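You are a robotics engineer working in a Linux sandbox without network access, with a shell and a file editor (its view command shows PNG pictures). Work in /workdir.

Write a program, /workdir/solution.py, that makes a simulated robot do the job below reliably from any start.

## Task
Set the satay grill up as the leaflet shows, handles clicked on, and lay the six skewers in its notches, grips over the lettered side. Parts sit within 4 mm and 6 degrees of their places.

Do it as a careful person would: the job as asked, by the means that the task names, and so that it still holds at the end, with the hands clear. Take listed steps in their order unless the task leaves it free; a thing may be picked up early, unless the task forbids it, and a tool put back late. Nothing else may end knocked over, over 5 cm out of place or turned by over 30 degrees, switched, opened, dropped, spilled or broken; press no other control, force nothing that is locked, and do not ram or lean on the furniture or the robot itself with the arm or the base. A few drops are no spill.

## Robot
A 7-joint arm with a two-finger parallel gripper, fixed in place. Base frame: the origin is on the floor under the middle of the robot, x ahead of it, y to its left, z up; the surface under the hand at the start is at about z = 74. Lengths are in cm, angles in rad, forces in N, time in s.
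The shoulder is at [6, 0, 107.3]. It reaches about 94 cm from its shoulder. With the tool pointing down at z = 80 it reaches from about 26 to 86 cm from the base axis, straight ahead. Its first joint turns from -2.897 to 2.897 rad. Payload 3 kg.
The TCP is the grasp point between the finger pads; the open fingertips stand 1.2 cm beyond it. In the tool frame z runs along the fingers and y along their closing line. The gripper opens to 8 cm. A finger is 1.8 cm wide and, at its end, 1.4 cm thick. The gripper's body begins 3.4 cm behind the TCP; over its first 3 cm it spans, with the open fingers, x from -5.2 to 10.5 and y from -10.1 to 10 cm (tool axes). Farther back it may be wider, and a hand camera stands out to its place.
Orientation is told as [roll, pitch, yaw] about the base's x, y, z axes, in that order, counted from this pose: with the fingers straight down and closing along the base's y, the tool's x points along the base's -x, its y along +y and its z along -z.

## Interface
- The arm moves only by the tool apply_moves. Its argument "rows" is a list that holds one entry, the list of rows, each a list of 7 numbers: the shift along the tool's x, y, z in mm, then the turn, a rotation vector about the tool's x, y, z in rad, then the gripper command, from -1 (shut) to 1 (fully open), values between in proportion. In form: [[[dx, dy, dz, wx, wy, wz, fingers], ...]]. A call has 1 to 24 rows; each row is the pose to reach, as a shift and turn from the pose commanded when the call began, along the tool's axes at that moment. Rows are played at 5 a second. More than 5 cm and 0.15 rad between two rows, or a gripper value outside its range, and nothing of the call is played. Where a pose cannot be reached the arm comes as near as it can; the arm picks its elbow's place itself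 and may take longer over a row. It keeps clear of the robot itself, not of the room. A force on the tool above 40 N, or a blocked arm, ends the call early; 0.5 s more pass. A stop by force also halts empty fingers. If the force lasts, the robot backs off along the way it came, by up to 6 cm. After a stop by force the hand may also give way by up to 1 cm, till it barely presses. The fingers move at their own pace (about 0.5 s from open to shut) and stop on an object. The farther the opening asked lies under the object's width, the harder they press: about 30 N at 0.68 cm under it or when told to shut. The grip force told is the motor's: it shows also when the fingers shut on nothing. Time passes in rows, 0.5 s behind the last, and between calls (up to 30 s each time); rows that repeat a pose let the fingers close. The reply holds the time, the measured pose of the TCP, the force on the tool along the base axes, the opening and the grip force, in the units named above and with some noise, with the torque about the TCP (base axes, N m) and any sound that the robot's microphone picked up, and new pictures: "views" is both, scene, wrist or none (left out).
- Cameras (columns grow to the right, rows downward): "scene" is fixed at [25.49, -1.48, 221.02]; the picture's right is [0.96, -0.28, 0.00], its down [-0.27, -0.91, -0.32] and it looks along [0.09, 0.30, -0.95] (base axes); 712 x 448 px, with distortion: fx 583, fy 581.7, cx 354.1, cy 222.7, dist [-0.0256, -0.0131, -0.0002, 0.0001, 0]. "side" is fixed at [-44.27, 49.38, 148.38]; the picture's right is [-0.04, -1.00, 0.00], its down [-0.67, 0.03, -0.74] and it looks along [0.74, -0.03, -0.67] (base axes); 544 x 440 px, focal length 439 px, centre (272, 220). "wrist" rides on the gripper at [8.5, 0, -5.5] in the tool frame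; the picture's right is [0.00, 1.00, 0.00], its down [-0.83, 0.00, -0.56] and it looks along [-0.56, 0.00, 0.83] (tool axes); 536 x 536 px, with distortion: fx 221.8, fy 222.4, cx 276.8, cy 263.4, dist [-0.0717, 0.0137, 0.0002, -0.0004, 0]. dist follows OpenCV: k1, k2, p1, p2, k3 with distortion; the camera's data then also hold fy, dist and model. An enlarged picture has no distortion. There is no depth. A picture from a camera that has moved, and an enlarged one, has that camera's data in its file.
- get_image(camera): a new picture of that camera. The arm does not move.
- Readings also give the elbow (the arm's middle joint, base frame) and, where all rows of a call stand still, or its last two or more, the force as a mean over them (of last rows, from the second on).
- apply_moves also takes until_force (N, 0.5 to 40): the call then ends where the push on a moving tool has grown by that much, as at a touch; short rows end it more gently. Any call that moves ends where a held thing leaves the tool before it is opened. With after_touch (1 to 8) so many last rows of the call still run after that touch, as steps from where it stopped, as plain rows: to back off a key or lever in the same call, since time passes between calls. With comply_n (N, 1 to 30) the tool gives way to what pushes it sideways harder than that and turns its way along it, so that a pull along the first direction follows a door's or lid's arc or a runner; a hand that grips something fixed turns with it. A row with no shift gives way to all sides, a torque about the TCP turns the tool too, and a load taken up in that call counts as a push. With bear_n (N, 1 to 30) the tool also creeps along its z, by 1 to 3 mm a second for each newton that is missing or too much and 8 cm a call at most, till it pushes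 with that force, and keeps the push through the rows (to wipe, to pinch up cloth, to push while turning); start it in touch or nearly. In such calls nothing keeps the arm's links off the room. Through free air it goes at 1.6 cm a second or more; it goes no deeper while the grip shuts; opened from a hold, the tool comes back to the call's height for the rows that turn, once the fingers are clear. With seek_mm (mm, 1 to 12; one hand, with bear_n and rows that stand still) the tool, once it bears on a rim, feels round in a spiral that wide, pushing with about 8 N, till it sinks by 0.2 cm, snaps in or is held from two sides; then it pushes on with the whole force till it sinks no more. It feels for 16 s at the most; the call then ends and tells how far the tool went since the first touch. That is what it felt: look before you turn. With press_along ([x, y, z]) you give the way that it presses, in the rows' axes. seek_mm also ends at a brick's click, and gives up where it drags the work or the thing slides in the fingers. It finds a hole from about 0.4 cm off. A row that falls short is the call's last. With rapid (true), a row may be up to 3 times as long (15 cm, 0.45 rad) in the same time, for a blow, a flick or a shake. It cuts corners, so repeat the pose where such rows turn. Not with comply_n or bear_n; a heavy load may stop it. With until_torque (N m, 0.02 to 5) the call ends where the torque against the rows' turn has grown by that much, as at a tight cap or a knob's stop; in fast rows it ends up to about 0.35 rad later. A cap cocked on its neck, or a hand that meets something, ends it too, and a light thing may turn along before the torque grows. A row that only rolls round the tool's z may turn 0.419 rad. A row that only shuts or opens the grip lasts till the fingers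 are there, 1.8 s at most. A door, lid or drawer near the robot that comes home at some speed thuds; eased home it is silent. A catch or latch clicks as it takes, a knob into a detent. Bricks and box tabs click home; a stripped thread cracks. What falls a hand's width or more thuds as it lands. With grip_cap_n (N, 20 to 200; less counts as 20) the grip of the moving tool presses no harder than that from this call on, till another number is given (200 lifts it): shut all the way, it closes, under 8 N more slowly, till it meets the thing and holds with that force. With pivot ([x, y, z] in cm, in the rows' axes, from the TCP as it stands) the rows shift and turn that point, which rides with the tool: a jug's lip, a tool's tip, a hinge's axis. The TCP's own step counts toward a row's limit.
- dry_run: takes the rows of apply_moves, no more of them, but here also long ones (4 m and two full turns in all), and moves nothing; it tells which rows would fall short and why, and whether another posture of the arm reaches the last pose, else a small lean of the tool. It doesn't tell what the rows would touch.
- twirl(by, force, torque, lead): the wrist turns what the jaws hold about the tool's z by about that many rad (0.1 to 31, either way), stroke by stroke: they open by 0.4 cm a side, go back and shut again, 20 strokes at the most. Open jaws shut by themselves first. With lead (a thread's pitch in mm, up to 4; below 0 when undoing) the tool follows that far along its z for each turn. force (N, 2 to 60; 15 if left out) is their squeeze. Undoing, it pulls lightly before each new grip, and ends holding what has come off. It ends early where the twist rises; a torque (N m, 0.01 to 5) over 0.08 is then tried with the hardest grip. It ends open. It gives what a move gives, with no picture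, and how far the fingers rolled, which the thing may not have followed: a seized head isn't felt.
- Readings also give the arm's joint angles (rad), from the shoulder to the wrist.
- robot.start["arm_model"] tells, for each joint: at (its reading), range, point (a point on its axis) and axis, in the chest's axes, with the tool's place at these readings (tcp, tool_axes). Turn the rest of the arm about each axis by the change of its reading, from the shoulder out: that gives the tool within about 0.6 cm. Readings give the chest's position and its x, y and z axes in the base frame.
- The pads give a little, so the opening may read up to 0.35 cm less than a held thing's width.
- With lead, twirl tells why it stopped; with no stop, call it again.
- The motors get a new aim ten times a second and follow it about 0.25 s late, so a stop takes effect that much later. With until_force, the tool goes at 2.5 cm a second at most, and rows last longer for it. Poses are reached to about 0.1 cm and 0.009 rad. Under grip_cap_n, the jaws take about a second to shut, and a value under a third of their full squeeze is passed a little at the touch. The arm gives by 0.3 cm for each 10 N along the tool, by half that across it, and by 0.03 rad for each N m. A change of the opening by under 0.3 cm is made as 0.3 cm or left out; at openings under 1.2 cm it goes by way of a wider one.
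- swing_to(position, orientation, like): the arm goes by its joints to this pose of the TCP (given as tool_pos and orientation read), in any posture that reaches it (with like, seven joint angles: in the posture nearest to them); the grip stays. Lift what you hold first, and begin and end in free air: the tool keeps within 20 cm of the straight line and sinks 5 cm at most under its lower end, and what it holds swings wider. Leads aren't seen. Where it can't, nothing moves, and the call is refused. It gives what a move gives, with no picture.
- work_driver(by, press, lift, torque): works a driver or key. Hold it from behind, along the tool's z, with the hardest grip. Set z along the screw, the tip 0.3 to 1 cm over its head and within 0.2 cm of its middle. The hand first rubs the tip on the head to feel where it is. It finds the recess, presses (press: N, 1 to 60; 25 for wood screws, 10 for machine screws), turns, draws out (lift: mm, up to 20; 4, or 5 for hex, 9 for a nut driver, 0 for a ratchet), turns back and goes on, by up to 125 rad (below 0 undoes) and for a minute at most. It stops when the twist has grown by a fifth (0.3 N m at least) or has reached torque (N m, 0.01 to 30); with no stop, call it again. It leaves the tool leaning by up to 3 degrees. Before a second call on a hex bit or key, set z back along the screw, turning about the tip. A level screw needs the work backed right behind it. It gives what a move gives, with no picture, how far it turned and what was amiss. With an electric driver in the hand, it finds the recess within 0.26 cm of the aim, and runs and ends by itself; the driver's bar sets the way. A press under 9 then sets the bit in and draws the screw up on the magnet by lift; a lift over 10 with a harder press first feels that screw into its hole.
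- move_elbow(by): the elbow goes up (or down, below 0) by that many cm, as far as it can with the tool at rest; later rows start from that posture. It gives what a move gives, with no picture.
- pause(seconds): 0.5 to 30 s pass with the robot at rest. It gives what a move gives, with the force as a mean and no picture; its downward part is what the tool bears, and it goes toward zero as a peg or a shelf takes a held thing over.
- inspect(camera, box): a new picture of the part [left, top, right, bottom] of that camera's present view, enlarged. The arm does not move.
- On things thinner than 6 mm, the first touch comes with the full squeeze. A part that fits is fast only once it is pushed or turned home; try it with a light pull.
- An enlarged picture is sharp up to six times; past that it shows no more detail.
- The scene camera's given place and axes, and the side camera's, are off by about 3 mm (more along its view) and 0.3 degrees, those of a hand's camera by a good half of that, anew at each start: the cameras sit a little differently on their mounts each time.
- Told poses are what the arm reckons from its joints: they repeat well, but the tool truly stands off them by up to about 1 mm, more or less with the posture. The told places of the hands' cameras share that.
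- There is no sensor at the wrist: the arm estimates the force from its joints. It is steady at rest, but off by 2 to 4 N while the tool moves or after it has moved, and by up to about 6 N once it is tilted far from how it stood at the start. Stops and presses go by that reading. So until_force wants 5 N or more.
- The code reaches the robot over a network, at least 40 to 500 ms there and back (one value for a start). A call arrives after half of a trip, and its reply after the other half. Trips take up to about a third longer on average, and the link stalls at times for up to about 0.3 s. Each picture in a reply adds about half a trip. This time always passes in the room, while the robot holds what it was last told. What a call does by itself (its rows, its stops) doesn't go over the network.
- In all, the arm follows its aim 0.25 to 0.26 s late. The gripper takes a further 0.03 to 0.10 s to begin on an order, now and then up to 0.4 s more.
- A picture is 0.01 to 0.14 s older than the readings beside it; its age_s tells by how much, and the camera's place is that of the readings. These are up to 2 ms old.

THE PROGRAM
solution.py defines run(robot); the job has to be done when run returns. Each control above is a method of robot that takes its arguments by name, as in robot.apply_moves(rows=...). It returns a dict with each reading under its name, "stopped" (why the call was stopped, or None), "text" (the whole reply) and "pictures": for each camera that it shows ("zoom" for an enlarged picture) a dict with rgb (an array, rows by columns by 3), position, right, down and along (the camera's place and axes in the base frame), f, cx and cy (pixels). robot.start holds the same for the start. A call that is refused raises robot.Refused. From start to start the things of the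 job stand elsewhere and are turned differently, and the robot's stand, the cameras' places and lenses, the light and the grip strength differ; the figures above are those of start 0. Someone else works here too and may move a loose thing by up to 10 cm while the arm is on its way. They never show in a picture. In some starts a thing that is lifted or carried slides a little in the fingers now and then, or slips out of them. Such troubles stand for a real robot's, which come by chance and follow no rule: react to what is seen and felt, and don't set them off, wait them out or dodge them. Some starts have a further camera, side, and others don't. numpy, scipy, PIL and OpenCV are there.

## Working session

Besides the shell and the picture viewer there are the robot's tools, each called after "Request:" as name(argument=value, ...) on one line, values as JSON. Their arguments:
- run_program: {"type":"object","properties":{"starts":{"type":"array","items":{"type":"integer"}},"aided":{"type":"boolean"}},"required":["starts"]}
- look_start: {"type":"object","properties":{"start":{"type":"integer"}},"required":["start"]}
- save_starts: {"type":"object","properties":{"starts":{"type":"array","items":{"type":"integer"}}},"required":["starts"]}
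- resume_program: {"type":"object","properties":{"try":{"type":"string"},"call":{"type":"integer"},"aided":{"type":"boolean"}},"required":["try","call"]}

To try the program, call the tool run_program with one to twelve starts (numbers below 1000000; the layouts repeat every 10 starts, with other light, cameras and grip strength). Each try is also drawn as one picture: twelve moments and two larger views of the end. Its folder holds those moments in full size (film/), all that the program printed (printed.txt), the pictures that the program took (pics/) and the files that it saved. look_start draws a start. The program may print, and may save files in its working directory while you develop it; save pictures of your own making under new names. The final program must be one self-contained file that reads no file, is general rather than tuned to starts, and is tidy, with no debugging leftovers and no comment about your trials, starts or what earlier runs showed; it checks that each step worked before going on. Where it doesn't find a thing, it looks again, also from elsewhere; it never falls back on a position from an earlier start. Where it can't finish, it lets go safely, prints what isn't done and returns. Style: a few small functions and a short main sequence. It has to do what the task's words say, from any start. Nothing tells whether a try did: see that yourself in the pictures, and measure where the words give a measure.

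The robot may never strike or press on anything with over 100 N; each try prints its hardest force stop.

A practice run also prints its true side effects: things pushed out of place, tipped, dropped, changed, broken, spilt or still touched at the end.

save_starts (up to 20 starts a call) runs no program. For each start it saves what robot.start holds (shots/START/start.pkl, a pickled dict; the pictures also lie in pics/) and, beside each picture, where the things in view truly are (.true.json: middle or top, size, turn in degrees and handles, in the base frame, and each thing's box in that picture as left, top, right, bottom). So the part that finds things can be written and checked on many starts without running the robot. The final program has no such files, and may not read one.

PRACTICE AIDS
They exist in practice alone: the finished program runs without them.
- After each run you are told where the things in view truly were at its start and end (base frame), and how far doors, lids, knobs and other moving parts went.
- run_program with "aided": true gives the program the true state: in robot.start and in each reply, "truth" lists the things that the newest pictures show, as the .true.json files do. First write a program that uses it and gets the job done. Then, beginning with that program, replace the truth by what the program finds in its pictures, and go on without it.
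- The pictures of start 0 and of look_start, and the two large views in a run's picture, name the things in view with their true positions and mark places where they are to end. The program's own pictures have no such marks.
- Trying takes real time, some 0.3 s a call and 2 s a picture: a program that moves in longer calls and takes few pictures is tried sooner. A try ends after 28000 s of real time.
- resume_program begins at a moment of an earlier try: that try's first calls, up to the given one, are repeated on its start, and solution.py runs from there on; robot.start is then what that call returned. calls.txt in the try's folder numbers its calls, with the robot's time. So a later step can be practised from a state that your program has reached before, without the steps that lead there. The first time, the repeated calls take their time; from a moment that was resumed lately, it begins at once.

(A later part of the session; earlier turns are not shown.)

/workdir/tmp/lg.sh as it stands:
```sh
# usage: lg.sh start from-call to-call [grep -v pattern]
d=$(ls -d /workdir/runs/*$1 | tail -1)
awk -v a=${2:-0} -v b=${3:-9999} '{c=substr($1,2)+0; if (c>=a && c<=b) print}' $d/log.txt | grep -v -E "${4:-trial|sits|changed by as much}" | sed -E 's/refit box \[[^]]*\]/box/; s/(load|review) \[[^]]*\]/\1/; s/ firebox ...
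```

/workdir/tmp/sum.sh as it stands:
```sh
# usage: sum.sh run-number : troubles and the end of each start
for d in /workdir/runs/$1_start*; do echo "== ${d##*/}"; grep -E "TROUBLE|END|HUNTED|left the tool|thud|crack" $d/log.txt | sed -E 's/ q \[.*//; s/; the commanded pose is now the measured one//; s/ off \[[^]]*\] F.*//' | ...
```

Request:
run_program(starts=[80,81,82,83,84,85,86,87,88,89,98,97], aided=true)

```text
start 80: the program ran to its end; ended at 775 s after 506 calls; force stops 0; side effects: none; picture: runs/039_start80/film.png
truly, at the start (base frame, cm): grill firebox middle [39.8, 41.1, 79.1], turned -46.0 degrees; fire grate middle [20.2, 57.0, 76.2], turned 46.0 degrees; charcoal log middle [9.3, 65.1, 75.7], turned 103.0 degrees; charcoal log middle [36.2, 80.6, 75.7], turned 87.0 degrees; charcoal log middle [12.3, 75.1, 75.7], turned -147.0 degrees; charcoal log middle [23.5, 80.1, 75.7], turned 25.0 degrees; notched rail middle [27.5, 29.0, 76.3], turned -41.0 degrees; notched rail middle [30.3, 32.3, 76.3], turned -41.0 degrees; shrimp skewer middle [47.5, 7.2, 75.4], turned -123.0 degrees; vegetable skewer middle [72.4, 19.7, 75.6], turned -150.0 degrees; shrimp skewer middle [56.6, 9.7, 75.5], turned 45.0 degrees; shrimp skewer middle [60.2, 13.3, 75.5], turned 45.0 degrees; vegetable skewer middle [67.7, 38.6, 74.8], turned -143.0 degrees; shrimp skewer middle [63.8, 16.9, 75.5], turned 45.0 degrees; grill handle middle [-5.2, 65.8, 75.2], turned -88.0 degrees; grill handle middle [3.4, 53.8, 75.2], turned 150.0 degrees
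truly, at the end (base frame, cm): grill firebox middle [39.8, 41.1, 79.1], turned -46.0 degrees; fire grate middle [39.9, 41.2, 80.4], turned -46.0 degrees; charcoal log middle [33.2, 47.7, 80.5], turned 134.0 degrees; charcoal log middle [42.4, 38.4, 80.5], turned 135.0 degrees; charcoal log middle [46.3, 34.4, 80.5], turned 134.0 degrees; charcoal log middle [37.1, 43.9, 80.5], turned 134.0 degrees; notched rail middle [35.4, 36.7, 84.0], turned 134.0 degrees; notched rail middle [44.4, 45.4, 84.0], turned 134.0 degrees; shrimp skewer middle [30.3, 47.6, 85.0], turned -46.0 degrees; vegetable skewer middle [33.4, 44.2, 85.0], turned -46.0 degrees; shrimp skewer middle [36.6, 41.0, 85.0], turned -46.0 degrees; shrimp skewer middle [39.6, 37.7, 85.0], turned -46.0 degrees; vegetable skewer middle [42.8, 34.6, 85.0], turned -46.0 degrees; shrimp skewer middle [46.1, 31.5, 85.0], turned -46.0 degrees; grill handle middle [51.2, 29.4, 81.7], turned -45.0 degrees; grill handle middle [28.4, 52.8, 81.7], turned 134.0 degrees
Trying again: the arm was stopped on its way (stopped in row 3: the held thing left the tool; the commanded pose is now the measured one)
Trying again: the arm was stopped on its way (stopped in row 5: the held thing left the tool; the commanded pose is now the measured one)

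start 81: the program ran to its end; ended at 807 s after 481 calls; force stops 0; side effects: none; picture: runs/039_start81/film.png
truly, at the start (base frame, cm): grill firebox middle [55.6, 33.3, 79.1], turned -47.0 degrees; fire grate middle [35.1, 54.7, 76.2], turned 60.0 degrees; charcoal log middle [18.4, 62.1, 75.7], turned -41.0 degrees; charcoal log middle [37.6, 77.8, 75.7], turned -71.0 degrees; charcoal log middle [22.8, 72.0, 75.7], turned 49.0 degrees; charcoal log middle [55.1, 50.7, 75.7], turned -134.0 degrees; notched rail middle [42.3, 22.3, 76.3], turned -46.0 degrees; notched rail middle [45.4, 25.4, 76.3], turned -46.0 degrees; shrimp skewer middle [64.1, -4.0, 75.1], turned -128.0 degrees; vegetable skewer middle [81.6, 13.4, 75.6], turned 45.0 degrees; shrimp skewer middle [70.7, 2.6, 75.5], turned 45.0 degrees; shrimp skewer middle [74.4, 6.2, 75.5], turned 45.0 degrees; vegetable skewer middle [86.1, 15.3, 75.6], turned -132.0 degrees; shrimp skewer middle [78.0, 9.8, 75.5], turned 45.0 degrees; grill handle middle [9.9, 56.2, 75.2], turned 31.0 degrees; grill handle middle [18.1, 44.9, 75.2], turned 59.0 degrees
truly, at the end (base frame, cm): grill firebox middle [55.7, 33.2, 79.1], turned -47.0 degrees; fire grate middle [55.6, 33.2, 80.4], turned -47.0 degrees; charcoal log middle [49.3, 40.0, 80.5], turned -47.0 degrees; charcoal log middle [58.3, 30.3, 80.5], turned -47.0 degrees; charcoal log middle [62.0, 26.3, 80.5], turned -47.0 degrees; charcoal log middle [53.1, 36.0, 80.5], turned 133.0 degrees; notched rail middle [51.1, 28.9, 84.0], turned 133.0 degrees; notched rail middle [60.4, 37.5, 84.0], turned 133.0 degrees; shrimp skewer middle [46.2, 39.7, 85.0], turned -48.0 degrees; vegetable skewer middle [58.5, 26.6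, 85.0], turned -47.0 degrees; shrimp skewer middle [52.5, 33.2, 85.0], turned -48.0 degrees; shrimp skewer middle [55.7, 30.1, 85.0], turned -47.0 degrees; vegetable skewer middle [49.6, 36.7, 85.0], turned -47.0 degrees; shrimp skewer middle [61.6, 23.4, 85.0], turned -47.0 degrees; grill handle middle [66.7, 21.3, 81.7], turned -47.0 degrees; grill handle middle [44.6, 45.2, 81.7], turned -47.0 degrees

start 82: the program ran to its end; ended at 863 s after 589 calls; force stops 0; side effects: none; picture: runs/039_start82/film.png
truly, at the start (base frame, cm): grill firebox middle [46.8, 34.4, 79.1], turned -51.0 degrees; fire grate middle [28.2, 53.8, 76.2], turned 49.0 degrees; charcoal log middle [5.3, 55.6, 75.7], turned -61.0 degrees; charcoal log middle [43.1, 79.4, 75.7], turned -140.0 degrees; charcoal log middle [37.4, 74.4, 75.7], turned -138.0 degrees; charcoal log middle [58.0, 48.3, 75.7], turned 3.0 degrees; notched rail middle [37.1, 17.5, 76.3], turned -50.0 degrees; notched rail middle [40.5, 20.3, 76.3], turned -50.0 degrees; shrimp skewer middle [58.3, -5.4, 75.1], turned -142.0 degrees; vegetable skewer middle [75.6, 11.9, 75.6], turned 40.0 degrees; shrimp skewer middle [63.8, 2.1, 75.5], turned 40.0 degrees; shrimp skewer middle [67.7, 5.4, 75.5], turned 40.0 degrees; vegetable skewer middle [72.3, 37.4, 74.8], turned -136.0 degrees; shrimp skewer middle [71.7, 8.6, 75.5], turned 40.0 degrees; grill handle middle [16.0, 39.3, 75.2], turned 79.0 degrees; grill handle middle [17.9, 60.5, 75.2], turned 118.0 degrees
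truly, at the end (base frame, cm): grill firebox middle [46.8, 34.4, 79.1], turned -51.0 degrees; fire grate middle [46.8, 34.4, 80.4], turned -52.0 degrees; charcoal log middle [41.0, 41.7, 80.5], turned -52.0 degrees; charcoal log middle [49.2, 31.4, 80.5], turned -51.0 degrees; charcoal log middle [44.4, 37.3, 80.5], turned 129.0 degrees; charcoal log middle [52.7, 27.0, 80.5], turned 129.0 degrees; notched rail middle [41.9, 30.5, 84.0], turned 129.0 degrees; notched rail middle [51.7, 38.3, 84.0], turned 129.0 degrees; shrimp skewer middle [52.0, 24.2, 85.0], turned -52.0 degrees; vegetable skewer middle [40.8, 38.2, 85.0], turned -51.0 degrees; shrimp skewer middle [37.9, 41.7, 85.0], turned -51.0 degrees; shrimp skewer middle [43.6, 34.7, 85.0], turned -51.0 degrees; vegetable skewer middle [49.2, 27.6, 85.0], turned -52.0 degrees; shrimp skewer middle [46.4, 31.2, 85.0], turned -51.0 degrees; grill handle middle [36.7, 47.1, 81.7], turned -51.0 degrees; grill handle middle [57.0, 21.6, 81.7], turned 128.0 degrees
Trying again: the log does not go into its place
Trying again: the arm was stopped on its way (stopped in row 4: the held thing left the tool; the commanded pose is now the measured one)

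start 83: the program ran to its end; ended at 683 s after 469 calls; force stops 0; side effects: none; picture: runs/039_start83/film.png
truly, at the start (base frame, cm): grill firebox middle [52.0, 14.6, 79.1], turned -92.0 degrees; fire grate middle [53.0, 41.7, 76.2], turned 0.0 degrees; charcoal log middle [44.6, 60.5, 75.7], turned -143.0 degrees; charcoal log middle [71.4, 31.9, 75.7], turned 77.0 degrees; charcoal log middle [56.3, 57.8, 75.7], turned -175.0 degrees; charcoal log middle [66.7, 57.7, 75.7], turned 74.0 degrees; notched rail middle [35.3, 18.3, 76.3], turned -91.0 degrees; notched rail middle [39.7, 18.2, 76.3], turned -91.0 degrees; shrimp skewer middle [36.0, -12.8, 75.5], turned 2.0 degrees; vegetable skewer middle [69.2, 13.7, 74.8], turned -163.0 degrees; shrimp skewer middle [42.3, -18.3, 75.5], turned -3.0 degrees; shrimp skewer middle [47.4, -18.5, 75.5], turned -3.0 degrees; vegetable skewer middle [60.3, -21.4, 75.6], turned 2.0 degrees; shrimp skewer middle [52.5, -18.7, 75.5], turned -3.0 degrees; grill handle middle [34.5, 48.6, 75.2], turned -21.0 degrees; grill handle middle [33.1, 63.1, 75.2], turned 53.0 degrees
truly, at the end (base frame, cm): grill firebox middle [52.0, 14.6, 79.1], turned -92.0 degrees; fire grate middle [52.0, 14.6, 80.4], turned -92.0 degrees; charcoal log middle [52.3, 24.0, 80.5], turned 89.0 degrees; charcoal log middle [51.8, 5.3, 80.5], turned -92.0 degrees; charcoal log middle [52.0, 18.4, 80.5], turned 88.0 degrees; charcoal log middle [52.0, 10.7, 80.5], turned -92.0 degrees; notched rail middle [45.7, 14.9, 84.0], turned -92.0 degrees; notched rail middle [58.3, 14.3, 84.0], turned 88.0 degrees; shrimp skewer middle [49.8, 25.9, 85.0], turned -92.0 degrees; vegetable skewer middle [49.6, 7.9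, 85.0], turned -92.0 degrees; shrimp skewer middle [49.8, 16.9, 85.0], turned -92.0 degrees; shrimp skewer middle [49.5, 12.4, 85.0], turned -92.0 degrees; vegetable skewer middle [49.7, 21.4, 85.0], turned -92.0 degrees; shrimp skewer middle [49.4, 3.4, 85.0], turned -92.0 degrees; grill handle middle [52.5, 30.9, 81.7], turned -92.0 degrees; grill handle middle [51.6, -1.7, 81.7], turned -91.0 degrees
Trying again: the shrimp skewer is not where it was

start 84: the program ran to its end; ended at 583 s after 426 calls; force stops 0; side effects: none; picture: runs/039_start84/film.png
truly, at the start (base frame, cm): grill firebox middle [58.7, 22.6, 79.1], turned -41.0 degrees; fire grate middle [37.7, 39.0, 76.2], turned 48.0 degrees; charcoal log middle [16.9, 55.0, 75.7], turned -80.0 degrees; charcoal log middle [42.0, 71.8, 75.7], turned -67.0 degrees; charcoal log middle [33.5, 63.1, 75.7], turned 123.0 degrees; charcoal log middle [29.2, 50.2, 75.7], turned -68.0 degrees; notched rail middle [42.2, 8.3, 76.3], turned -49.0 degrees; notched rail middle [45.5, 11.2, 76.3], turned -49.0 degrees; shrimp skewer middle [61.3, -14.3, 75.2], turned -135.0 degrees; vegetable skewer middle [82.6, -1.9, 75.6], turned 45.0 degrees; shrimp skewer middle [71.8, -12.7, 75.5], turned 45.0 degrees; shrimp skewer middle [75.4, -9.1, 75.5], turned 45.0 degrees; vegetable skewer middle [86.2, 1.7, 75.6], turned 45.0 degrees; shrimp skewer middle [79.0, -5.5, 75.5], turned 45.0 degrees; grill handle middle [13.9, 40.1, 75.2], turned -78.0 degrees; grill handle middle [25.9, 24.2, 75.2], turned -106.0 degrees
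truly, at the end (base frame, cm): grill firebox middle [58.7, 22.6, 79.1], turned -41.0 degrees; fire grate middle [58.6, 22.5, 80.4], turned 139.0 degrees; charcoal log middle [65.8, 16.5, 80.5], turned -41.0 degrees; charcoal log middle [61.6, 20.0, 80.5], turned -41.0 degrees; charcoal log middle [55.8, 25.0, 80.5], turned 139.0 degrees; charcoal log middle [51.5, 28.6, 80.5], turned -41.0 degrees; notched rail middle [54.5, 17.8, 84.0], turned 139.0 degrees; notched rail middle [62.9, 27.2, 84.0], turned 139.0 degrees; shrimp skewer middle [48.7, 28.2, 85.0], turned -41.0 degrees; vegetable skewer middle [52.1, 25.2, 85.0], turned -41.0 degrees; shrimp skewer middle [55.5, 22.2, 85.0], turned -41.0 degrees; shrimp skewer middle [58.8, 19.2, 85.0], turned -41.0 degrees; vegetable skewer middle [62.2, 16.3, 85.0], turned -41.0 degrees; shrimp skewer middle [65.7, 13.5, 85.0], turned -42.0 degrees; grill handle middle [71.0, 11.9, 81.7], turned -42.0 degrees; grill handle middle [46.4, 33.2, 81.7], turned 139.0 degrees

start 85: the program ran to its end; ended at 653 s after 487 calls; force stops 1, the hardest at 40 N; side effects: none; picture: runs/039_start85/film.png
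truly, at the start (base frame, cm): grill firebox middle [47.7, 41.4, 79.1], turned -40.0 degrees; fire grate middle [31.5, 60.9, 76.2], turned 46.0 degrees; charcoal log middle [5.0, 70.5, 75.7], turned -13.0 degrees; charcoal log middle [19.4, 74.0, 75.7], turned -112.0 degrees; charcoal log middle [51.2, 59.7, 75.7], turned -41.0 degrees; charcoal log middle [44.1, 78.2, 75.7], turned -141.0 degrees; notched rail middle [33.6, 29.8, 76.3], turned -44.0 degrees; notched rail middle [36.6, 33.0, 76.3], turned -44.0 degrees; shrimp skewer middle [60.2, 1.9, 75.5], turned 45.0 degrees; vegetable skewer middle [74.5, 16.4, 75.6], turned 45.0 degrees; shrimp skewer middle [63.8, 5.6, 75.5], turned 45.0 degrees; shrimp skewer middle [67.3, 9.2, 75.5], turned 45.0 degrees; vegetable skewer middle [82.7, 22.6, 75.4], turned -103.0 degrees; shrimp skewer middle [70.9, 12.8, 75.5], turned 45.0 degrees; grill handle middle [9.2, 56.0, 75.2], turned 76.0 degrees; grill handle middle [18.1, 43.9, 75.2], turned 54.0 degrees
truly, at the end (base frame, cm): grill firebox middle [47.7, 41.4, 79.1], turned -40.0 degrees; fire grate middle [47.7, 41.5, 80.4], turned -40.0 degrees; charcoal log middle [40.5, 47.4, 80.5], turned 140.0 degrees; charcoal log middle [44.8, 43.9, 80.5], turned 140.0 degrees; charcoal log middle [54.9, 35.4, 80.5], turned -39.0 degrees; charcoal log middle [50.7, 38.8, 80.5], turned 140.0 degrees; notched rail middle [43.8, 36.5, 84.0], turned 140.0 degrees; notched rail middle [51.9, 46.2, 84.0], turned 140.0 degrees; shrimp skewer middle [44.5, 41.0, 85.0], turned -40.0 degrees; vegetable skewer middle [51.4, 35.2, 85.0], turned -40.0 degrees; shrimp skewer middle [48.0, 38.1, 85.0], turned -40.0 degrees; shrimp skewer middle [54.8, 32.2, 85.0], turned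 -40.0 degrees; vegetable skewer middle [41.0, 43.9, 85.0], turned -40.0 degrees; shrimp skewer middle [37.6, 46.8, 85.0], turned -40.0 degrees; grill handle middle [60.2, 31.0, 81.7], turned -40.0 degrees; grill handle middle [35.2, 51.9, 81.7], turned -40.0 degrees

start 86: the program ran to its end; ended at 777 s after 531 calls; force stops 0; side effects: none; picture: runs/039_start86/film.png
truly, at the start (base frame, cm): grill firebox middle [41.5, 40.5, 79.1], turned -42.0 degrees; fire grate middle [22.1, 59.9, 76.2], turned 45.0 degrees; charcoal log middle [3.5, 70.9, 75.7], turned -31.0 degrees; charcoal log middle [16.2, 75.3, 75.7], turned -101.0 degrees; charcoal log middle [37.6, 74.4, 75.7], turned -124.0 degrees; charcoal log middle [25.2, 83.9, 75.7], turned 138.0 degrees; notched rail middle [26.3, 30.0, 76.3], turned -47.0 degrees; notched rail middle [29.5, 33.0, 76.3], turned -47.0 degrees; shrimp skewer middle [50.6, 1.2, 75.2], turned 38.0 degrees; vegetable skewer middle [67.2, 19.7, 75.6], turned 47.0 degrees; shrimp skewer middle [56.7, 8.5, 75.5], turned 47.0 degrees; shrimp skewer middle [60.2, 12.2, 75.5], turned 47.0 degrees; vegetable skewer middle [62.1, 40.7, 74.8], turned -116.0 degrees; shrimp skewer middle [63.7, 15.9, 75.5], turned 47.0 degrees; grill handle middle [2.3, 54.5, 75.2], turned 54.0 degrees; grill handle middle [10.6, 44.1, 75.2], turned 67.0 degrees
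truly, at the end (base frame, cm): grill firebox middle [41.5, 40.5, 79.1], turned -42.0 degrees; fire grate middle [41.6, 40.5, 80.4], turned -42.0 degrees; charcoal log middle [34.5, 46.7, 80.5], turned -42.0 degrees; charcoal log middle [48.4, 34.1, 80.5], turned 137.0 degrees; charcoal log middle [38.7, 43.0, 80.5], turned 138.0 degrees; charcoal log middle [44.3, 37.9, 80.5], turned 138.0 degrees; notched rail middle [37.4, 35.8, 84.0], turned 138.0 degrees; notched rail middle [45.9, 45.1, 84.0], turned 138.0 degrees; shrimp skewer middle [31.7, 46.4, 85.0], turned -43.0 degrees; vegetable skewer middle [35.0, 43.3, 85.0], turned -42.0 degrees; shrimp skewer middle [38.3, 40.3, 85.0], turned -42.0 degrees; shrimp skewer middle [41.7, 37.2, 85.0], turned -42.0 degrees; vegetable skewer middle [44.9, 34.1, 85.0], turned -42.0 degrees; shrimp skewer middle [48.3, 31.2, 85.0], turned -43.0 degrees; grill handle middle [53.6, 29.5, 81.7], turned -41.0 degrees; grill handle middle [29.5, 51.5, 81.7], turned -41.0 degrees
Trying again: the arm was stopped on its way (stopped in row 11: the held thing left the tool; the commanded pose is now the measured one)
Trying again: the fingers met something beside the vegetable skewer
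Trying again: the fingers met something beside the vegetable skewer

start 87: the program ran to its end; ended at 686 s after 435 calls; force stops 0; side effects: none; picture: runs/039_start87/film.png
truly, at the start (base frame, cm): grill firebox middle [41.3, 49.9, 79.1], turned -36.0 degrees; fire grate middle [19.9, 65.1, 76.2], turned 44.0 degrees; charcoal log middle [-0.3, 80.8, 75.7], turned 137.0 degrees; charcoal log middle [16.7, 78.6, 75.7], turned 50.0 degrees; charcoal log middle [45.9, 65.3, 75.7], turned -144.0 degrees; charcoal log middle [30.0, 83.1, 75.7], turned 132.0 degrees; notched rail middle [28.7, 35.7, 76.3], turned -45.0 degrees; notched rail middle [31.8, 38.8, 76.3], turned -45.0 degrees; shrimp skewer middle [46.1, 13.1, 74.7], turned 46.0 degrees; vegetable skewer middle [68.1, 29.3, 75.6], turned 51.0 degrees; shrimp skewer middle [58.3, 13.1, 75.5], turned -129.0 degrees; shrimp skewer middle [61.7, 21.4, 75.5], turned 51.0 degrees; vegetable skewer middle [74.7, 31.7, 75.6], turned -138.0 degrees; shrimp skewer middle [64.9, 25.4, 75.5], turned 51.0 degrees; grill handle middle [2.3, 64.5, 75.2], turned 83.0 degrees; grill handle middle [10.4, 48.2, 75.2], turned -137.0 degrees
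truly, at the end (base frame, cm): grill firebox middle [41.3, 49.9, 79.1], turned -36.0 degrees; fire grate middle [41.3, 49.9, 80.4], turned -36.0 degrees; charcoal log middle [48.8, 44.4, 80.5], turned -36.0 degrees; charcoal log middle [33.8, 55.5, 80.5], turned -37.0 degrees; charcoal log middle [38.1, 52.1, 80.5], turned 144.0 degrees; charcoal log middle [44.3, 47.6, 80.5], turned 143.0 degrees; notched rail middle [37.5, 44.8, 84.0], turned 144.0 degrees; notched rail middle [45.1, 54.8, 84.0], turned 144.0 degrees; shrimp skewer middle [30.8, 54.6, 85.0], turned -37.0 degrees; vegetable skewer middle [34.5, 52.1, 85.0], turned -37.0 degrees; shrimp skewer middle [38.1, 49.4, 85.0], turned -37.0 degrees; shrimp skewer middle [41.7, 46.6, 85.0], turned -37.0 degrees; vegetable skewer middle [45.3, 43.9, 85.0], turned -37.0 degrees; shrimp skewer middle [49.0, 41.3, 85.0], turned -37.0 degrees; grill handle middle [54.4, 40.2, 81.7], turned -37.0 degrees; grill handle middle [28.2, 59.5, 81.7], turned 144.0 degrees

start 88: the program ran to its end; ended at 975 s after 527 calls; force stops 0; side effects: none; picture: runs/039_start88/film.png
truly, at the start (base frame, cm): grill firebox middle [60.0, 15.6, 79.1], turned -94.0 degrees; fire grate middle [58.0, 41.7, 76.2], turned 0.0 degrees; charcoal log middle [49.2, 54.1, 75.7], turned 0.0 degrees; charcoal log middle [55.0, 53.1, 75.7], turned -2.0 degrees; charcoal log middle [62.1, 55.5, 75.7], turned -3.0 degrees; charcoal log middle [73.2, 54.8, 75.7], turned -147.0 degrees; notched rail middle [41.4, 18.1, 76.3], turned -98.0 degrees; notched rail middle [45.8, 17.5, 76.3], turned -98.0 degrees; shrimp skewer middle [40.8, -17.7, 75.5], turned -1.0 degrees; vegetable skewer middle [61.2,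 -17.9, 75.6], turned -1.0 degrees; shrimp skewer middle [45.9, -17.7, 75.5], turned -1.0 degrees; shrimp skewer middle [51.0, -17.8, 75.5], turned -1.0 degrees; vegetable skewer middle [83.1, -12.5, 74.8], turned 163.0 degrees; shrimp skewer middle [56.1, -17.8, 75.5], turned -1.0 degrees; grill handle middle [57.9, 66.7, 75.2], turned 100.0 degrees; grill handle middle [40.5, 49.2, 75.2], turned 1.0 degrees
truly, at the end (base frame, cm): grill firebox middle [60.0, 15.6, 79.1], turned -94.0 degrees; fire grate middle [60.1, 15.6, 80.4], turned -94.0 degrees; charcoal log middle [60.6, 24.9, 80.5], turned 85.0 degrees; charcoal log middle [59.5, 6.2, 80.5], turned -95.0 degrees; charcoal log middle [60.2, 19.5, 80.5], turned -94.0 degrees; charcoal log middle [59.8, 11.8, 80.5], turned -94.0 degrees; notched rail middle [53.8, 16.1, 84.0], turned -94.0 degrees; notched rail middle [66.3, 15.2, 84.0], turned -94.0 degrees; shrimp skewer middle [58.5, 27.0, 85.0], turned -94.0 degrees; vegetable skewer middle [58.1, 22.5, 85.0], turned -94.0 degrees; shrimp skewer middle [57.8, 18.0, 85.0], turned -94.0 degrees; shrimp skewer middle [57.4, 13.6, 85.0], turned -94.0 degrees; vegetable skewer middle [57.3, 9.0, 85.0], turned -94.0 degrees; shrimp skewer middle [57.0, 4.5, 85.0], turned -94.0 degrees; grill handle middle [58.9, -0.7, 81.7], turned 87.0 degrees; grill handle middle [61.2, 31.8, 81.7], turned -93.0 degrees
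Trying again: the arm was stopped on its way (stopped in row 11: the held thing left the tool; the commanded pose is now the measured one)
Trying again: the arm was stopped on its way (stopped in row 10: the held thing left the tool; the commanded pose is now the measured one)
Trying again: the arm was stopped on its way (stopped in row 3: the held thing left the tool; the commanded pose is now the measured one)

start 89: the program ran to its end; ended at 631 s after 448 calls; force stops 0; side effects: none; picture: runs/039_start89/film.png
truly, at the start (base frame, cm): grill firebox middle [39.6, 45.7, 79.1], turned 137.0 degrees; fire grate middle [15.9, 58.4, 76.2], turned 41.0 degrees; charcoal log middle [-11.6, 60.9, 75.7], turned 38.0 degrees; charcoal log middle [-1.9, 75.0, 75.7], turned 41.0 degrees; charcoal log middle [35.2, 78.9, 75.7], turned 78.0 degrees; charcoal log middle [17.1, 80.9, 75.7], turned -49.0 degrees; notched rail middle [23.8, 24.9, 76.3], turned -44.0 degrees; notched rail middle [26.9, 28.0, 76.3], turned -44.0 degrees; shrimp skewer middle [46.9, 5.8, 75.5], turned 45.0 degrees; vegetable skewer middle [61.2, 20.3, 75.6], turned 45.0 degrees; shrimp skewer middle [50.5, 9.4, 75.5], turned 45.0 degrees; shrimp skewer middle [54.0, 13.0, 75.5], turned 45.0 degrees; vegetable skewer middle [75.8, 29.5, 74.9], turned 101.0 degrees; shrimp skewer middle [57.6, 16.7, 75.5], turned 45.0 degrees; grill handle middle [6.2, 63.3, 75.2], turned 143.0 degrees; grill handle middle [21.5, 41.7, 75.2], turned -137.0 degrees
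truly, at the end (base frame, cm): grill firebox middle [39.6, 45.7, 79.1], turned 137.0 degrees; fire grate middle [39.7, 45.7, 80.4], turned 137.0 degrees; charcoal log middle [46.3, 39.4, 80.5], turned 133.0 degrees; charcoal log middle [32.9, 52.1, 80.5], turned 136.0 degrees; charcoal log middle [36.7, 48.4, 80.5], turned 137.0 degrees; charcoal log middle [42.5, 43.1, 80.5], turned 136.0 degrees; notched rail middle [43.9, 50.3, 84.0], turned -43.0 degrees; notched rail middle [35.3, 41.1, 84.0], turned -43.0 degrees; shrimp skewer middle [49.4, 39.7, 85.0], turned 136.0 degrees; vegetable skewer middle [46.2, 42.8, 85.0], turned 137.0 degrees; shrimp skewer middle [42.9, 45.9, 85.0], turned 136.0 degrees; shrimp skewer middle [39.5, 48.9, 85.0], turned 137.0 degrees; vegetable skewer middle [36.4, 52.1, 85.0], turned 136.0 degrees; shrimp skewer middle [33.1, 55.2, 85.0], turned 136.0 degrees; grill handle middle [51.4, 34.5, 81.7], turned -42.0 degrees; grill handle middle [27.7, 56.9, 81.7], turned -44.0 degrees

start 98: the program ran to its end; ended at 682 s after 482 calls; force stops 0; side effects: none; picture: runs/039_start98/film.png
truly, at the start (base frame, cm): grill firebox middle [60.0, 15.6, 79.1], turned -94.0 degrees; fire grate middle [58.0, 41.7, 76.2], turned 0.0 degrees; charcoal log middle [49.2, 54.0, 75.7], turned 0.0 degrees; charcoal log middle [55.0, 53.1, 75.7], turned -2.0 degrees; charcoal log middle [62.1, 55.5, 75.7], turned -3.0 degrees; charcoal log middle [73.2, 54.7, 75.7], turned -147.0 degrees; notched rail middle [41.4, 18.0, 76.3], turned -98.0 degrees; notched rail middle [45.8, 17.5, 76.3], turned -98.0 degrees; shrimp skewer middle [40.8, -17.7, 75.5], turned -1.0 degrees; vegetable skewer middle [61.2,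 -17.9, 75.6], turned -1.0 degrees; shrimp skewer middle [45.9, -17.8, 75.5], turned -1.0 degrees; shrimp skewer middle [51.0, -17.8, 75.5], turned -1.0 degrees; vegetable skewer middle [83.1, -12.5, 74.8], turned 163.0 degrees; shrimp skewer middle [56.1, -17.9, 75.5], turned -1.0 degrees; grill handle middle [57.9, 66.7, 75.2], turned 100.0 degrees; grill handle middle [40.5, 49.2, 75.2], turned 0.0 degrees
truly, at the end (base frame, cm): grill firebox middle [60.0, 15.6, 79.1], turned -94.0 degrees; fire grate middle [60.1, 15.6, 80.4], turned -94.0 degrees; charcoal log middle [60.7, 25.0, 80.5], turned -94.0 degrees; charcoal log middle [59.3, 6.3, 80.5], turned -94.0 degrees; charcoal log middle [60.3, 19.5, 80.5], turned -94.0 degrees; charcoal log middle [59.7, 11.8, 80.5], turned 86.0 degrees; notched rail middle [53.8, 16.1, 84.0], turned -94.0 degrees; notched rail middle [66.4, 15.2, 84.0], turned -94.0 degrees; shrimp skewer middle [58.6, 27.0, 85.0], turned -94.0 degrees; vegetable skewer middle [58.2, 22.5, 85.0], turned -94.0 degrees; shrimp skewer middle [57.9, 18.0, 85.0], turned -94.0 degrees; shrimp skewer middle [57.5, 13.6, 85.0], turned -94.0 degrees; vegetable skewer middle [57.2, 9.0, 85.0], turned -94.0 degrees; shrimp skewer middle [56.8, 4.6, 85.0], turned -94.0 degrees; grill handle middle [58.9, -0.7, 81.7], turned 86.0 degrees; grill handle middle [61.2, 31.8, 81.7], turned -93.0 degrees

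start 97: the program ran to its end; ended at 705 s after 448 calls; force stops 0; side effects: none; picture: runs/039_start97/film.png
truly, at the start (base frame, cm): grill firebox middle [41.3, 49.9, 79.1], turned -36.0 degrees; fire grate middle [19.9, 65.1, 76.2], turned 44.0 degrees; charcoal log middle [-0.3, 80.8, 75.7], turned 137.0 degrees; charcoal log middle [16.7, 78.6, 75.7], turned 50.0 degrees; charcoal log middle [45.9, 65.3, 75.7], turned -144.0 degrees; charcoal log middle [30.0, 83.1, 75.7], turned 132.0 degrees; notched rail middle [28.7, 35.7, 76.3], turned -45.0 degrees; notched rail middle [31.8, 38.8, 76.3], turned -45.0 degrees; shrimp skewer middle [46.1, 13.1, 74.7], turned 46.0 degrees; vegetable skewer middle [68.1, 29.3, 75.6], turned 51.0 degrees; shrimp skewer middle [58.3, 13.1, 75.5], turned -129.0 degrees; shrimp skewer middle [61.7, 21.4, 75.5], turned 51.0 degrees; vegetable skewer middle [74.7, 31.7, 75.6], turned -138.0 degrees; shrimp skewer middle [64.9, 25.4, 75.5], turned 51.0 degrees; grill handle middle [2.3, 64.5, 75.2], turned 83.0 degrees; grill handle middle [10.4, 48.2, 75.2], turned -137.0 degrees
truly, at the end (base frame, cm): grill firebox middle [41.3, 49.9, 79.1], turned -36.0 degrees; fire grate middle [41.3, 49.9, 80.4], turned -37.0 degrees; charcoal log middle [48.7, 44.2, 80.5], turned 144.0 degrees; charcoal log middle [33.8, 55.4, 80.5], turned 145.0 degrees; charcoal log middle [38.2, 52.2, 80.5], turned 143.0 degrees; charcoal log middle [44.3, 47.6, 80.5], turned 144.0 degrees; notched rail middle [37.6, 44.7, 84.0], turned 143.0 degrees; notched rail middle [45.1, 54.8, 84.0], turned 144.0 degrees; shrimp skewer middle [30.9, 54.7, 85.0], turned -37.0 degrees; vegetable skewer middle [34.5,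 52.0, 85.0], turned -37.0 degrees; shrimp skewer middle [38.1, 49.3, 85.0], turned -37.0 degrees; shrimp skewer middle [41.8, 46.7, 85.0], turned -37.0 degrees; vegetable skewer middle [45.4, 44.0, 85.0], turned -37.0 degrees; shrimp skewer middle [49.0, 41.3, 85.0], turned -37.0 degrees; grill handle middle [54.4, 40.2, 81.7], turned -36.0 degrees; grill handle middle [28.2, 59.5, 81.7], turned 143.0 degrees
```

```bash
cd /workdir; W=170 sh tmp/sum.sh 039; grep -c NUDGE runs/039*/log.txt
```

```text
== 039_start80
[61 119s] reply stopped in row 3: the held thing left the tool at [-5.21 65.74 81.38 -178.4 0.17 179.77]
[186 312s] reply stopped in row 5: the held thing left the tool at [29.36 64.83 81.64 -85.92 0.29 179.89]
[503 774s] END worst 0.27 log-4 [0. 0. 0.] a0 t120; shri11 [0. 0.3 0.] a0 t0
== 039_start81
[478 805s] END worst 0.33 vege-7 [0. 0.3 0.] a0 t0; shri2 [0. 0.3 0.] a0 t0
== 039_start82
[174 270s] TROUBLE the log does not go into its place
[483 717s] reply stopped in row 4: the held thing left the tool at [69.89 34.05 83.61 134.68 -29.51 -179.89]
[586 861s] END worst 0.18 log4 [-0.1 0. 0.] a0 t120
== 039_start83
[407 596s] TROUBLE the shrimp skewer is not where it was
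[466 682s] END worst 0.24
== 039_start84
[423 582s] END worst 0.21
== 039_start85
[484 652s] END worst 0.17
== 039_start86
[107 185s] reply stopped in row 11: the held thing left the tool at [25.55 57.65 86.51 -127.8 -0.23 179.6]
[454 686s] TROUBLE the fingers met something beside the vegetable skewer
[461 694s] TROUBLE the fingers met something beside the vegetable skewer
[528 776s] END worst 0.24
== 039_start87
[432 684s] END worst 0.23
== 039_start88
[116 244s] reply stopped in row 11: the held thing left the tool thud at [58.61 35.62 88.23 -150.26 -0.17 -179.77]
[211 422s] reply stopped in row 10: the held thing left the tool thud at [64.74 32.9 88.11 -106.2 0.29 -180.]
[491 907s] reply stopped in row 3: the held thing left the tool at [56.09 -26.54 80.3 -90.68 0.86 179.89]
[524 972s] END worst 0.19 log-9 [0. -0.1 0.] a-1 t120; log4 [-0.1 0.1 0.] a0 t120
== 039_start89
[445 630s] END worst 0.16 log-9 [0.1 0. 0.] a-4 t0
== 039_start97
[445 702s] END worst 0.26 log9 [0. -0.3 0.] a0 t0
== 039_start98
[479 681s] END worst 0.22
runs/039_start80/log.txt:0
runs/039_start81/log.txt:1
runs/039_start82/log.txt:0
runs/039_start83/log.txt:0
runs/039_start84/log.txt:0
runs/039_start85/log.txt:1
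runs/039_start86/log.txt:1
runs/039_start87/log.txt:0
runs/039_start88/log.txt:1
runs/039_start89/log.txt:0
runs/039_start97/log.txt:0
runs/039_start98/log.txt:1
```

```bash
cd /workdir; echo 81; W=150 sh tmp/lg.sh 039_start81 395 480 "trial|sits|changed by|locate|load|pinch|lowered|reply" | tail -32; echo 82; W=170 sh tmp/lg.sh 039_start82 150 200 "trial|changed by|box s" | head -30
```

```text
81
[424] review s=0.91 n=81 err=[0. -0.1 0.1 0.4] shrimp skewer off [-0.11 -0.05 0.06 -0.45 -0.03 0.]
[424] review s=0.96 n=79 err=[-0.1 -0.1 0.1 -0.1] vegetable skewer off [-0.07 -0.04 0.03 0.04 -0.08 0.]
[424] review s=0.97 n=86 err=[-0.1 -0.1 0.1 -0.2] vegetable skewer off [0.22 -0.06 0.05 -0.02 0.14 0.]
[426] box s=0.79 n=107 err=[0.1 0. 0. -0.3]
[426] review s=0.94 n=171 err=[-0.1 -0.1 0.1 -0.2] vegetable skewer off [0.14 -0.04 0.05 0.06 0.1 0.]
[426] PLAN shrimp skewer [72.73 7.82 75.42 135.01 0.27 -0.01] grip [-11. 0. 0.65 0. 0. 0.] 3.000 None
[438] box s=0.88 n=131 err=[0.1 0.1 0. -0.2]
[440] box s=0.86 n=110 err=[0. 0.1 0. -0.1]
[444] box s=0.82 n=108 err=[0. 0.1 0. -0.1]
[449] box s=1.00 n=114 err=[0.1 0. 0. -0.2]
[449] review s=0.97 n=80 err=[0. -0.1 0.1 0.1] shrimp skewer off [0.09 -0.08 0.03 -0.77 -0.25 0.]
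[449] review s=0.96 n=82 err=[0. -0.1 0.1 0.] shrimp skewer off [0.26 -0.05 0.02 0.21 -0.18 0.]
[449] review s=0.93 n=81 err=[0. -0.1 0.1 0.4] shrimp skewer off [-0.11 -0.05 0.04 -0.42 0.01 0.]
[449] review s=0.95 n=78 err=[0. -0.1 0.1 -0.1] vegetable skewer off [-0.07 -0.02 0.03 0.11 -0.16 0.]
[449] review s=0.96 n=86 err=[-0.1 -0.1 0.1 -0.2] vegetable skewer off [0.22 -0.06 0.06 -0.04 0.13 0.]
[451] box s=0.79 n=105 err=[0.1 0.1 0. -0.3]
[451] review s=0.93 n=173 err=[-0.1 -0.1 0.2 0.] shrimp skewer off [0.18 -0.02 0.15 0.32 0.07 0.]
[451] review s=0.93 n=169 err=[-0.1 -0.1 0.1 -0.2] vegetable skewer off [0.15 -0.06 0.08 0.08 0.13 0.]
[451] PLAN shrimp skewer [76.35 11.44 75.48 135.06 0.34 0.] grip [-11. 0. 0.65 0. 0. 0.] 3.000 None
[465] box s=0.86 n=83 err=[0. 0.1 0. -0.2]
[467] box s=0.85 n=67 err=[0. 0.1 0. -0.2]
[471] box s=0.90 n=62 err=[0. 0.1 0. -0.2]
[476] box s=1.00 n=99 err=[0.1 0. 0. -0.2]
[476] review s=0.91 n=84 err=[0. -0.2 0.1 -0.4] shrimp skewer off [0.07 -0.04 0.07 -0.18 0.47 0.]
[476] review s=0.96 n=81 err=[0. 0. 0.1 0.1] shrimp skewer off [0.08 -0.08 0.03 -0.72 -0.21 0.]
[476] review s=0.95 n=85 err=[-0.1 -0.1 0.1 0.1] shrimp skewer off [0.18 -0.05 0.05 0.26 -0.07 0.]
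[476] review s=0.93 n=85 err=[0. -0.1 0.1 0.5] shrimp skewer off [-0.15 -0.06 0.07 -0.33 0.14 0.]
[476] review s=0.94 n=80 err=[-0.1 -0.2 0.1 -0.3] vegetable skewer off [-0.08 -0.07 0.02 -0.05 -0.03 0.]
[476] review s=0.98 n=85 err=[-0.1 -0.1 0.1 -0.2] vegetable skewer off [0.21 -0.07 0.07 -0.01 0.13 0.]
[478] box s=0.75 n=101 err=[0.1 0.1 0. -0.3]
[478] review s=0.93 n=171 err=[-0.1 -0.1 0.1 -0.3] vegetable skewer off [0.12 -0.06 0.05 0.01 -0.01 0.]
[478] END worst 0.33 vege-7 [0. 0.3 0.] a0 t0; shri2 [0. 0.3 0.] a0 t0
82
[152] load s=0.39 n=154 err=[0. 0.1 0.1 -0.2] log moved [0.08 0.05 0.01 -0.16 0.06 0.01]
[152] box s=0.97 n=144 err=[0.2 0.1 0.1 -0.7]
[154] load s=0.39 n=152 err=[0. 0.1 0.2 0.3] log moved [0.06 0.06 0.01 -0.16 0.04 0.01]
[154] box s=0.93 n=137 err=[0.2 0.1 0.1 -0.7]
[157] load s=0.57 n=119 err=[-1.2 0.1 1. 0.4] log moved [-1.13 0.11 0.85 0.03 3.13 -0.22]
[157] box s=1.00 n=13 err=[0.3 0.1 0.1 -0.7]
[157] lowered 0.010
[157] sits [-1.08 0.15 0.86] [-0.39 3.13 0.11]
[160] load s=0.27 n=120 err=[-1.2 -0.1 0.9 0.3] tilt=3 log moved [0. -0.21 -0.01 -0.08 0.01 0.05]
[160] box s=0.93 n=98 err=[0.2 0. 0.1 -0.8]
[165] load s=0.51 n=116 err=[-1.9 0.1 1. 0.2] log moved [-0.74 0.07 0.31 -0.03 -0.3 -0.56]
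[165] box s=0.00 n=6 err=[0.2 0. 0.1 -0.8]
[165] lowered 0.547
[165] sits [-0.79 0.1 0.9] [-0.5 0.25 0.03]
[168] load s=0.16 n=111 err=[-1.8 0.2 1.1 0.2] log moved [0.05 0.03 0. -0.07 0.01 -0.02]
[168] box s=0.96 n=97 err=[0.2 0.1 0.1 -0.9]
[173] load s=0.28 n=113 err=[-1.9 0.2 1.1 -0.3] tilt=1 log moved [0.01 0.05 -0.01 -0.02 0.03 -0.02]
[173] box s=0.79 n=43 err=[0.2 -0.1 0.1 -0.9]
[173] lowered 2.693
[174] TROUBLE the log does not go into its place
[181] PLAN log [52.65 50.85 74.1 92.63 0.03 -0.04] grip [3.3 0. 2.4 0. 0. 0.] 5.500 None
[184] locate [52.7 52.79 74.11 91.87 -0.02 -0.01] s=0.89 n=179 err=[0.1 0. 0.1 -0.1] log
[184] PLAN log [52.7 52.79 74.11 91.87 -0.02 -0.01] grip [0. 0. 4.6 90. 0. 0.] 0.000 [-1.5 2.6]
[186] locate [52.72 52.73 74.11 91.89 -0.02 -0.01] s=0.87 n=115 err=[0. 0. 0.1 -0.1] log
[188] locate [52.68 52.72 74.11 92.12 -0.02 -0.01] s=0.64 n=115 err=[0. 0. 0.1 0.1] log
[193] PLAN log [51.25 55.33 74.11 92.12 -0.02 -0.01] grip [0. 0. 2.4 0. 0. 0.] 5.500 None
[195] locate [51.31 55.43 74.1 91.81 -0.02 -0.03] s=0.89 n=179 err=[0. 0. 0.1 -0.2] log
[197] locate [51.31 55.43 74.1 91.78 -0.01 0.] s=0.83 n=179 err=[0. 0. 0.1 -0.2] log
```

```bash
cd /workdir; echo 86; W=190 sh tmp/lg.sh 039_start86 435 480 "trial|sits|box s|review"; echo 89; W=150 sh tmp/lg.sh 039_start89 0 480 "trial|sits|changed by|box s" | grep -E " log" | head -24
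```

```text
86
[436] locate [69.9 32.27 74.82 -29.02 -1.41 -0.08] s=0.95 n=64 err=[-0.8 0. 0. 1.] vegetable skewer
[438] reply stopped in row 11: the force on the tool changed by as much as was asked; the commanded pose now lies on the row's line, as far along as the tool got at [63.59 35.79 76.22 -13.9 
[441] PLAN vegetable skewer [72.81 31.8 74.82 -29.02 -1.41 -0.08] grip [-11. 0. 0.84 0. 15. 0.] 3.000 None
[445] locate [73.8 31.37 74.86 -29.1 -1.08 -0.08] s=1.00 n=86 err=[0.4 0. 0.1 -0.1] vegetable skewer
[445] PLAN vegetable skewer [73.8 31.37 74.86 -29.1 -1.08 -0.08] grip [-10.2 0. 0.65 0. 0. 0.] 3.000 None
[447] locate [73.78 31.37 74.86 -29.11 -0.82 -0.08] s=0.99 n=89 err=[0.3 0. 0.1 -0.1] vegetable skewer
[449] locate [73.73 31.4 74.89 -29.05 -0.69 -0.08] s=0.96 n=81 err=[0.3 0. 0.1 -0.1] vegetable skewer
[454] reply stopped in row 5: the force on the tool changed by as much as was asked; the commanded pose now lies on the row's line, as far along as the tool got at [64.86 36.37 76.06 150.78 
[454] TROUBLE the fingers met something beside the vegetable skewer
[454] PLAN vegetable skewer [73.73 31.4 74.89 -29.05 -0.69 -0.08] grip [-10.2 0. 0.65 0. 0. 0.] 3.000 None
[457] locate [73.76 31.38 74.88 -29.05 -0.62 -0.08] s=1.00 n=89 err=[0.3 0. 0.1 -0.1] vegetable skewer
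[459] locate [73.71 31.44 74.91 -29.06 -0.6 -0.08] s=0.96 n=81 err=[0.2 0. 0.1 -0.1] vegetable skewer
[461] reply stopped in row 5: the force on the tool changed by as much as was asked; the commanded pose now lies on the row's line, as far along as the tool got at [64.77 36.45 76.08 150.78 
[461] TROUBLE the fingers met something beside the vegetable skewer
[461] PLAN vegetable skewer [73.71 31.44 74.91 -29.06 -0.6 -0.08] grip [-12.6 0. 0.84 0. 15. 0.] 3.000 None
[464] locate [73.68 31.42 74.92 -29.07 -0.47 -0.08] s=1.00 n=84 err=[0.2 0. 0.1 -0.1] vegetable skewer
[466] locate [73.69 31.42 74.96 -29.18 -0.49 -0.08] s=1.00 n=66 err=[0.2 0. 0.2 -0.2] vegetable skewer
[469] pinch vegetable skewer -0.002 1.330 12.800
[472] load s=0.76 n=32 err=[0.1 0. 0. 0.2] vegetable skewer moved [-0.04 -0.02 0. 0.03 -0.06 0.]
[472] box s=0.77 n=80 err=[0. 0.1 0.1 -0.3]
[474] load s=0.80 n=32 err=[0.1 -0.1 0. -0.5] tilt=1 vegetable skewer moved [-0.04 0.01 0. -0.04 -0.06 0.]
[474] box s=0.87 n=86 err=[0. 0.1 0.1 -0.2]
[476] load s=0.86 n=32 err=[0.1 0. 0.1 -0.4] tilt=1 vegetable skewer moved [0. 0. 0. -0.1 -0.04 0.]
[476] box s=0.82 n=78 err=[0. 0.1 0.1 -0.2]
[476] lowered 0.106
89
[25] finds log [(np.float64(0.97), 0.98, 480), (np.float64(0.92), 0.92, 518), (np.float64(0.91), 0.91, 315), (np.float64(0.89), 0.79, 373), (np.float6
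[25] seen [16.95 81.04 74.06 41.26 0.07 0.07] s=0.98 n=480 err=[0. 0.2 0.1 0.3] log
[25] seen [-11.7 60.9 74.02 129.18 0.07 0.09] s=0.92 n=518 err=[0.1 0.1 0. 1.2] log
[25] seen [-2.1 75.15 74.03 131.21 0.14 -0.05] s=0.91 n=315 err=[0.2 0. 0. 0.2] log
[25] seen [35.14 79.05 74.03 168.29 -0.03 -0.06] s=0.79 n=373 err=[0.1 -0.1 0. 0.3] log
[111] PLAN log [-11.7 60.9 74.02 129.18 0.07 0.09] grip [0. 0. 2.4 0. 0. 0.] 5.500 None
[114] locate [-11.45 60.93 74.02 128.63 0.06 0.11] s=0.88 n=179 err=[-0.1 -0.1 0. 0.6] log
[116] locate [-11.47 60.93 74.03 128.71 0.03 0.1] s=0.86 n=179 err=[0. -0.1 0. 0.7] log
[122] pinch log 0.034 3.800 21.600
[126] load s=0.32 n=130 err=[0. -0.1 0.1 -0.3] tilt=5 log moved [-0.01 -0.11 -0.01 -0.05 0.03 0.01]
[128] load s=0.36 n=131 err=[-0.1 0. 0.1 -0.4] tilt=4 log moved [-0.02 -0.14 -0.01 -0.04 0.04 0.02]
[133] load s=0.42 n=131 err=[0. 0. 0.1 -0.2] tilt=5 log moved [-0.04 -0.11 -0.01 0.06 -0.01 0.]
[139] review s=0.93 n=143 err=[0.1 0. 0. 0.] log off [-0.06 -0.19 0. 0.22 0.03 -0.01]
[139] PLAN log [-2.1 75.15 74.03 131.21 0.14 -0.05] grip [0. 0. 2.4 0. 0. 0.] 5.500 None
[142] locate [-1.83 75.08 74.03 130.65 0.13 -0.02] s=0.91 n=179 err=[0. -0.1 0. -0.3] log
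[144] locate [-1.86 75.08 74.04 130.74 0.09 -0.01] s=0.88 n=179 err=[0. -0.1 0. -0.3] log
[148] pinch log -0.045 3.800 20.800
[151] load s=0.46 n=121 err=[-0.1 0. 0.1 -0.3] log moved [0. -0.07 0. 0.01 -0.01 0.02]
[153] load s=0.43 n=122 err=[0. 0. 0. 0.1] log moved [0. 0. 0.01 -0.07 0.01 0.]
[156] load s=0.60 n=111 err=[-0.1 0. 0. -0.3] log moved [0.02 0.02 0.01 0.06 -0.03 0.]
[162] review s=0.95 n=143 err=[0.1 0. 0. -0.2] log off [-0.06 -0.2 0. 0.14 0.03 -0.01]
[162] review s=0.92 n=142 err=[0.1 0. 0. -0.3] log off [-0.03 0.05 0. -0.04 0.01 -0.03]
[162] PLAN log [16.95 81.04 74.06 41.26 0.07 0.07] grip [-3.3 0. 4.6 0. 0. 0.] 0.000 [-0.52 -2.95]
[165] locate [17.15 80.91 74.06 40.79 0.09 0.08] s=0.89 n=179 err=[0. 0. 0.1 -0.2] log
```

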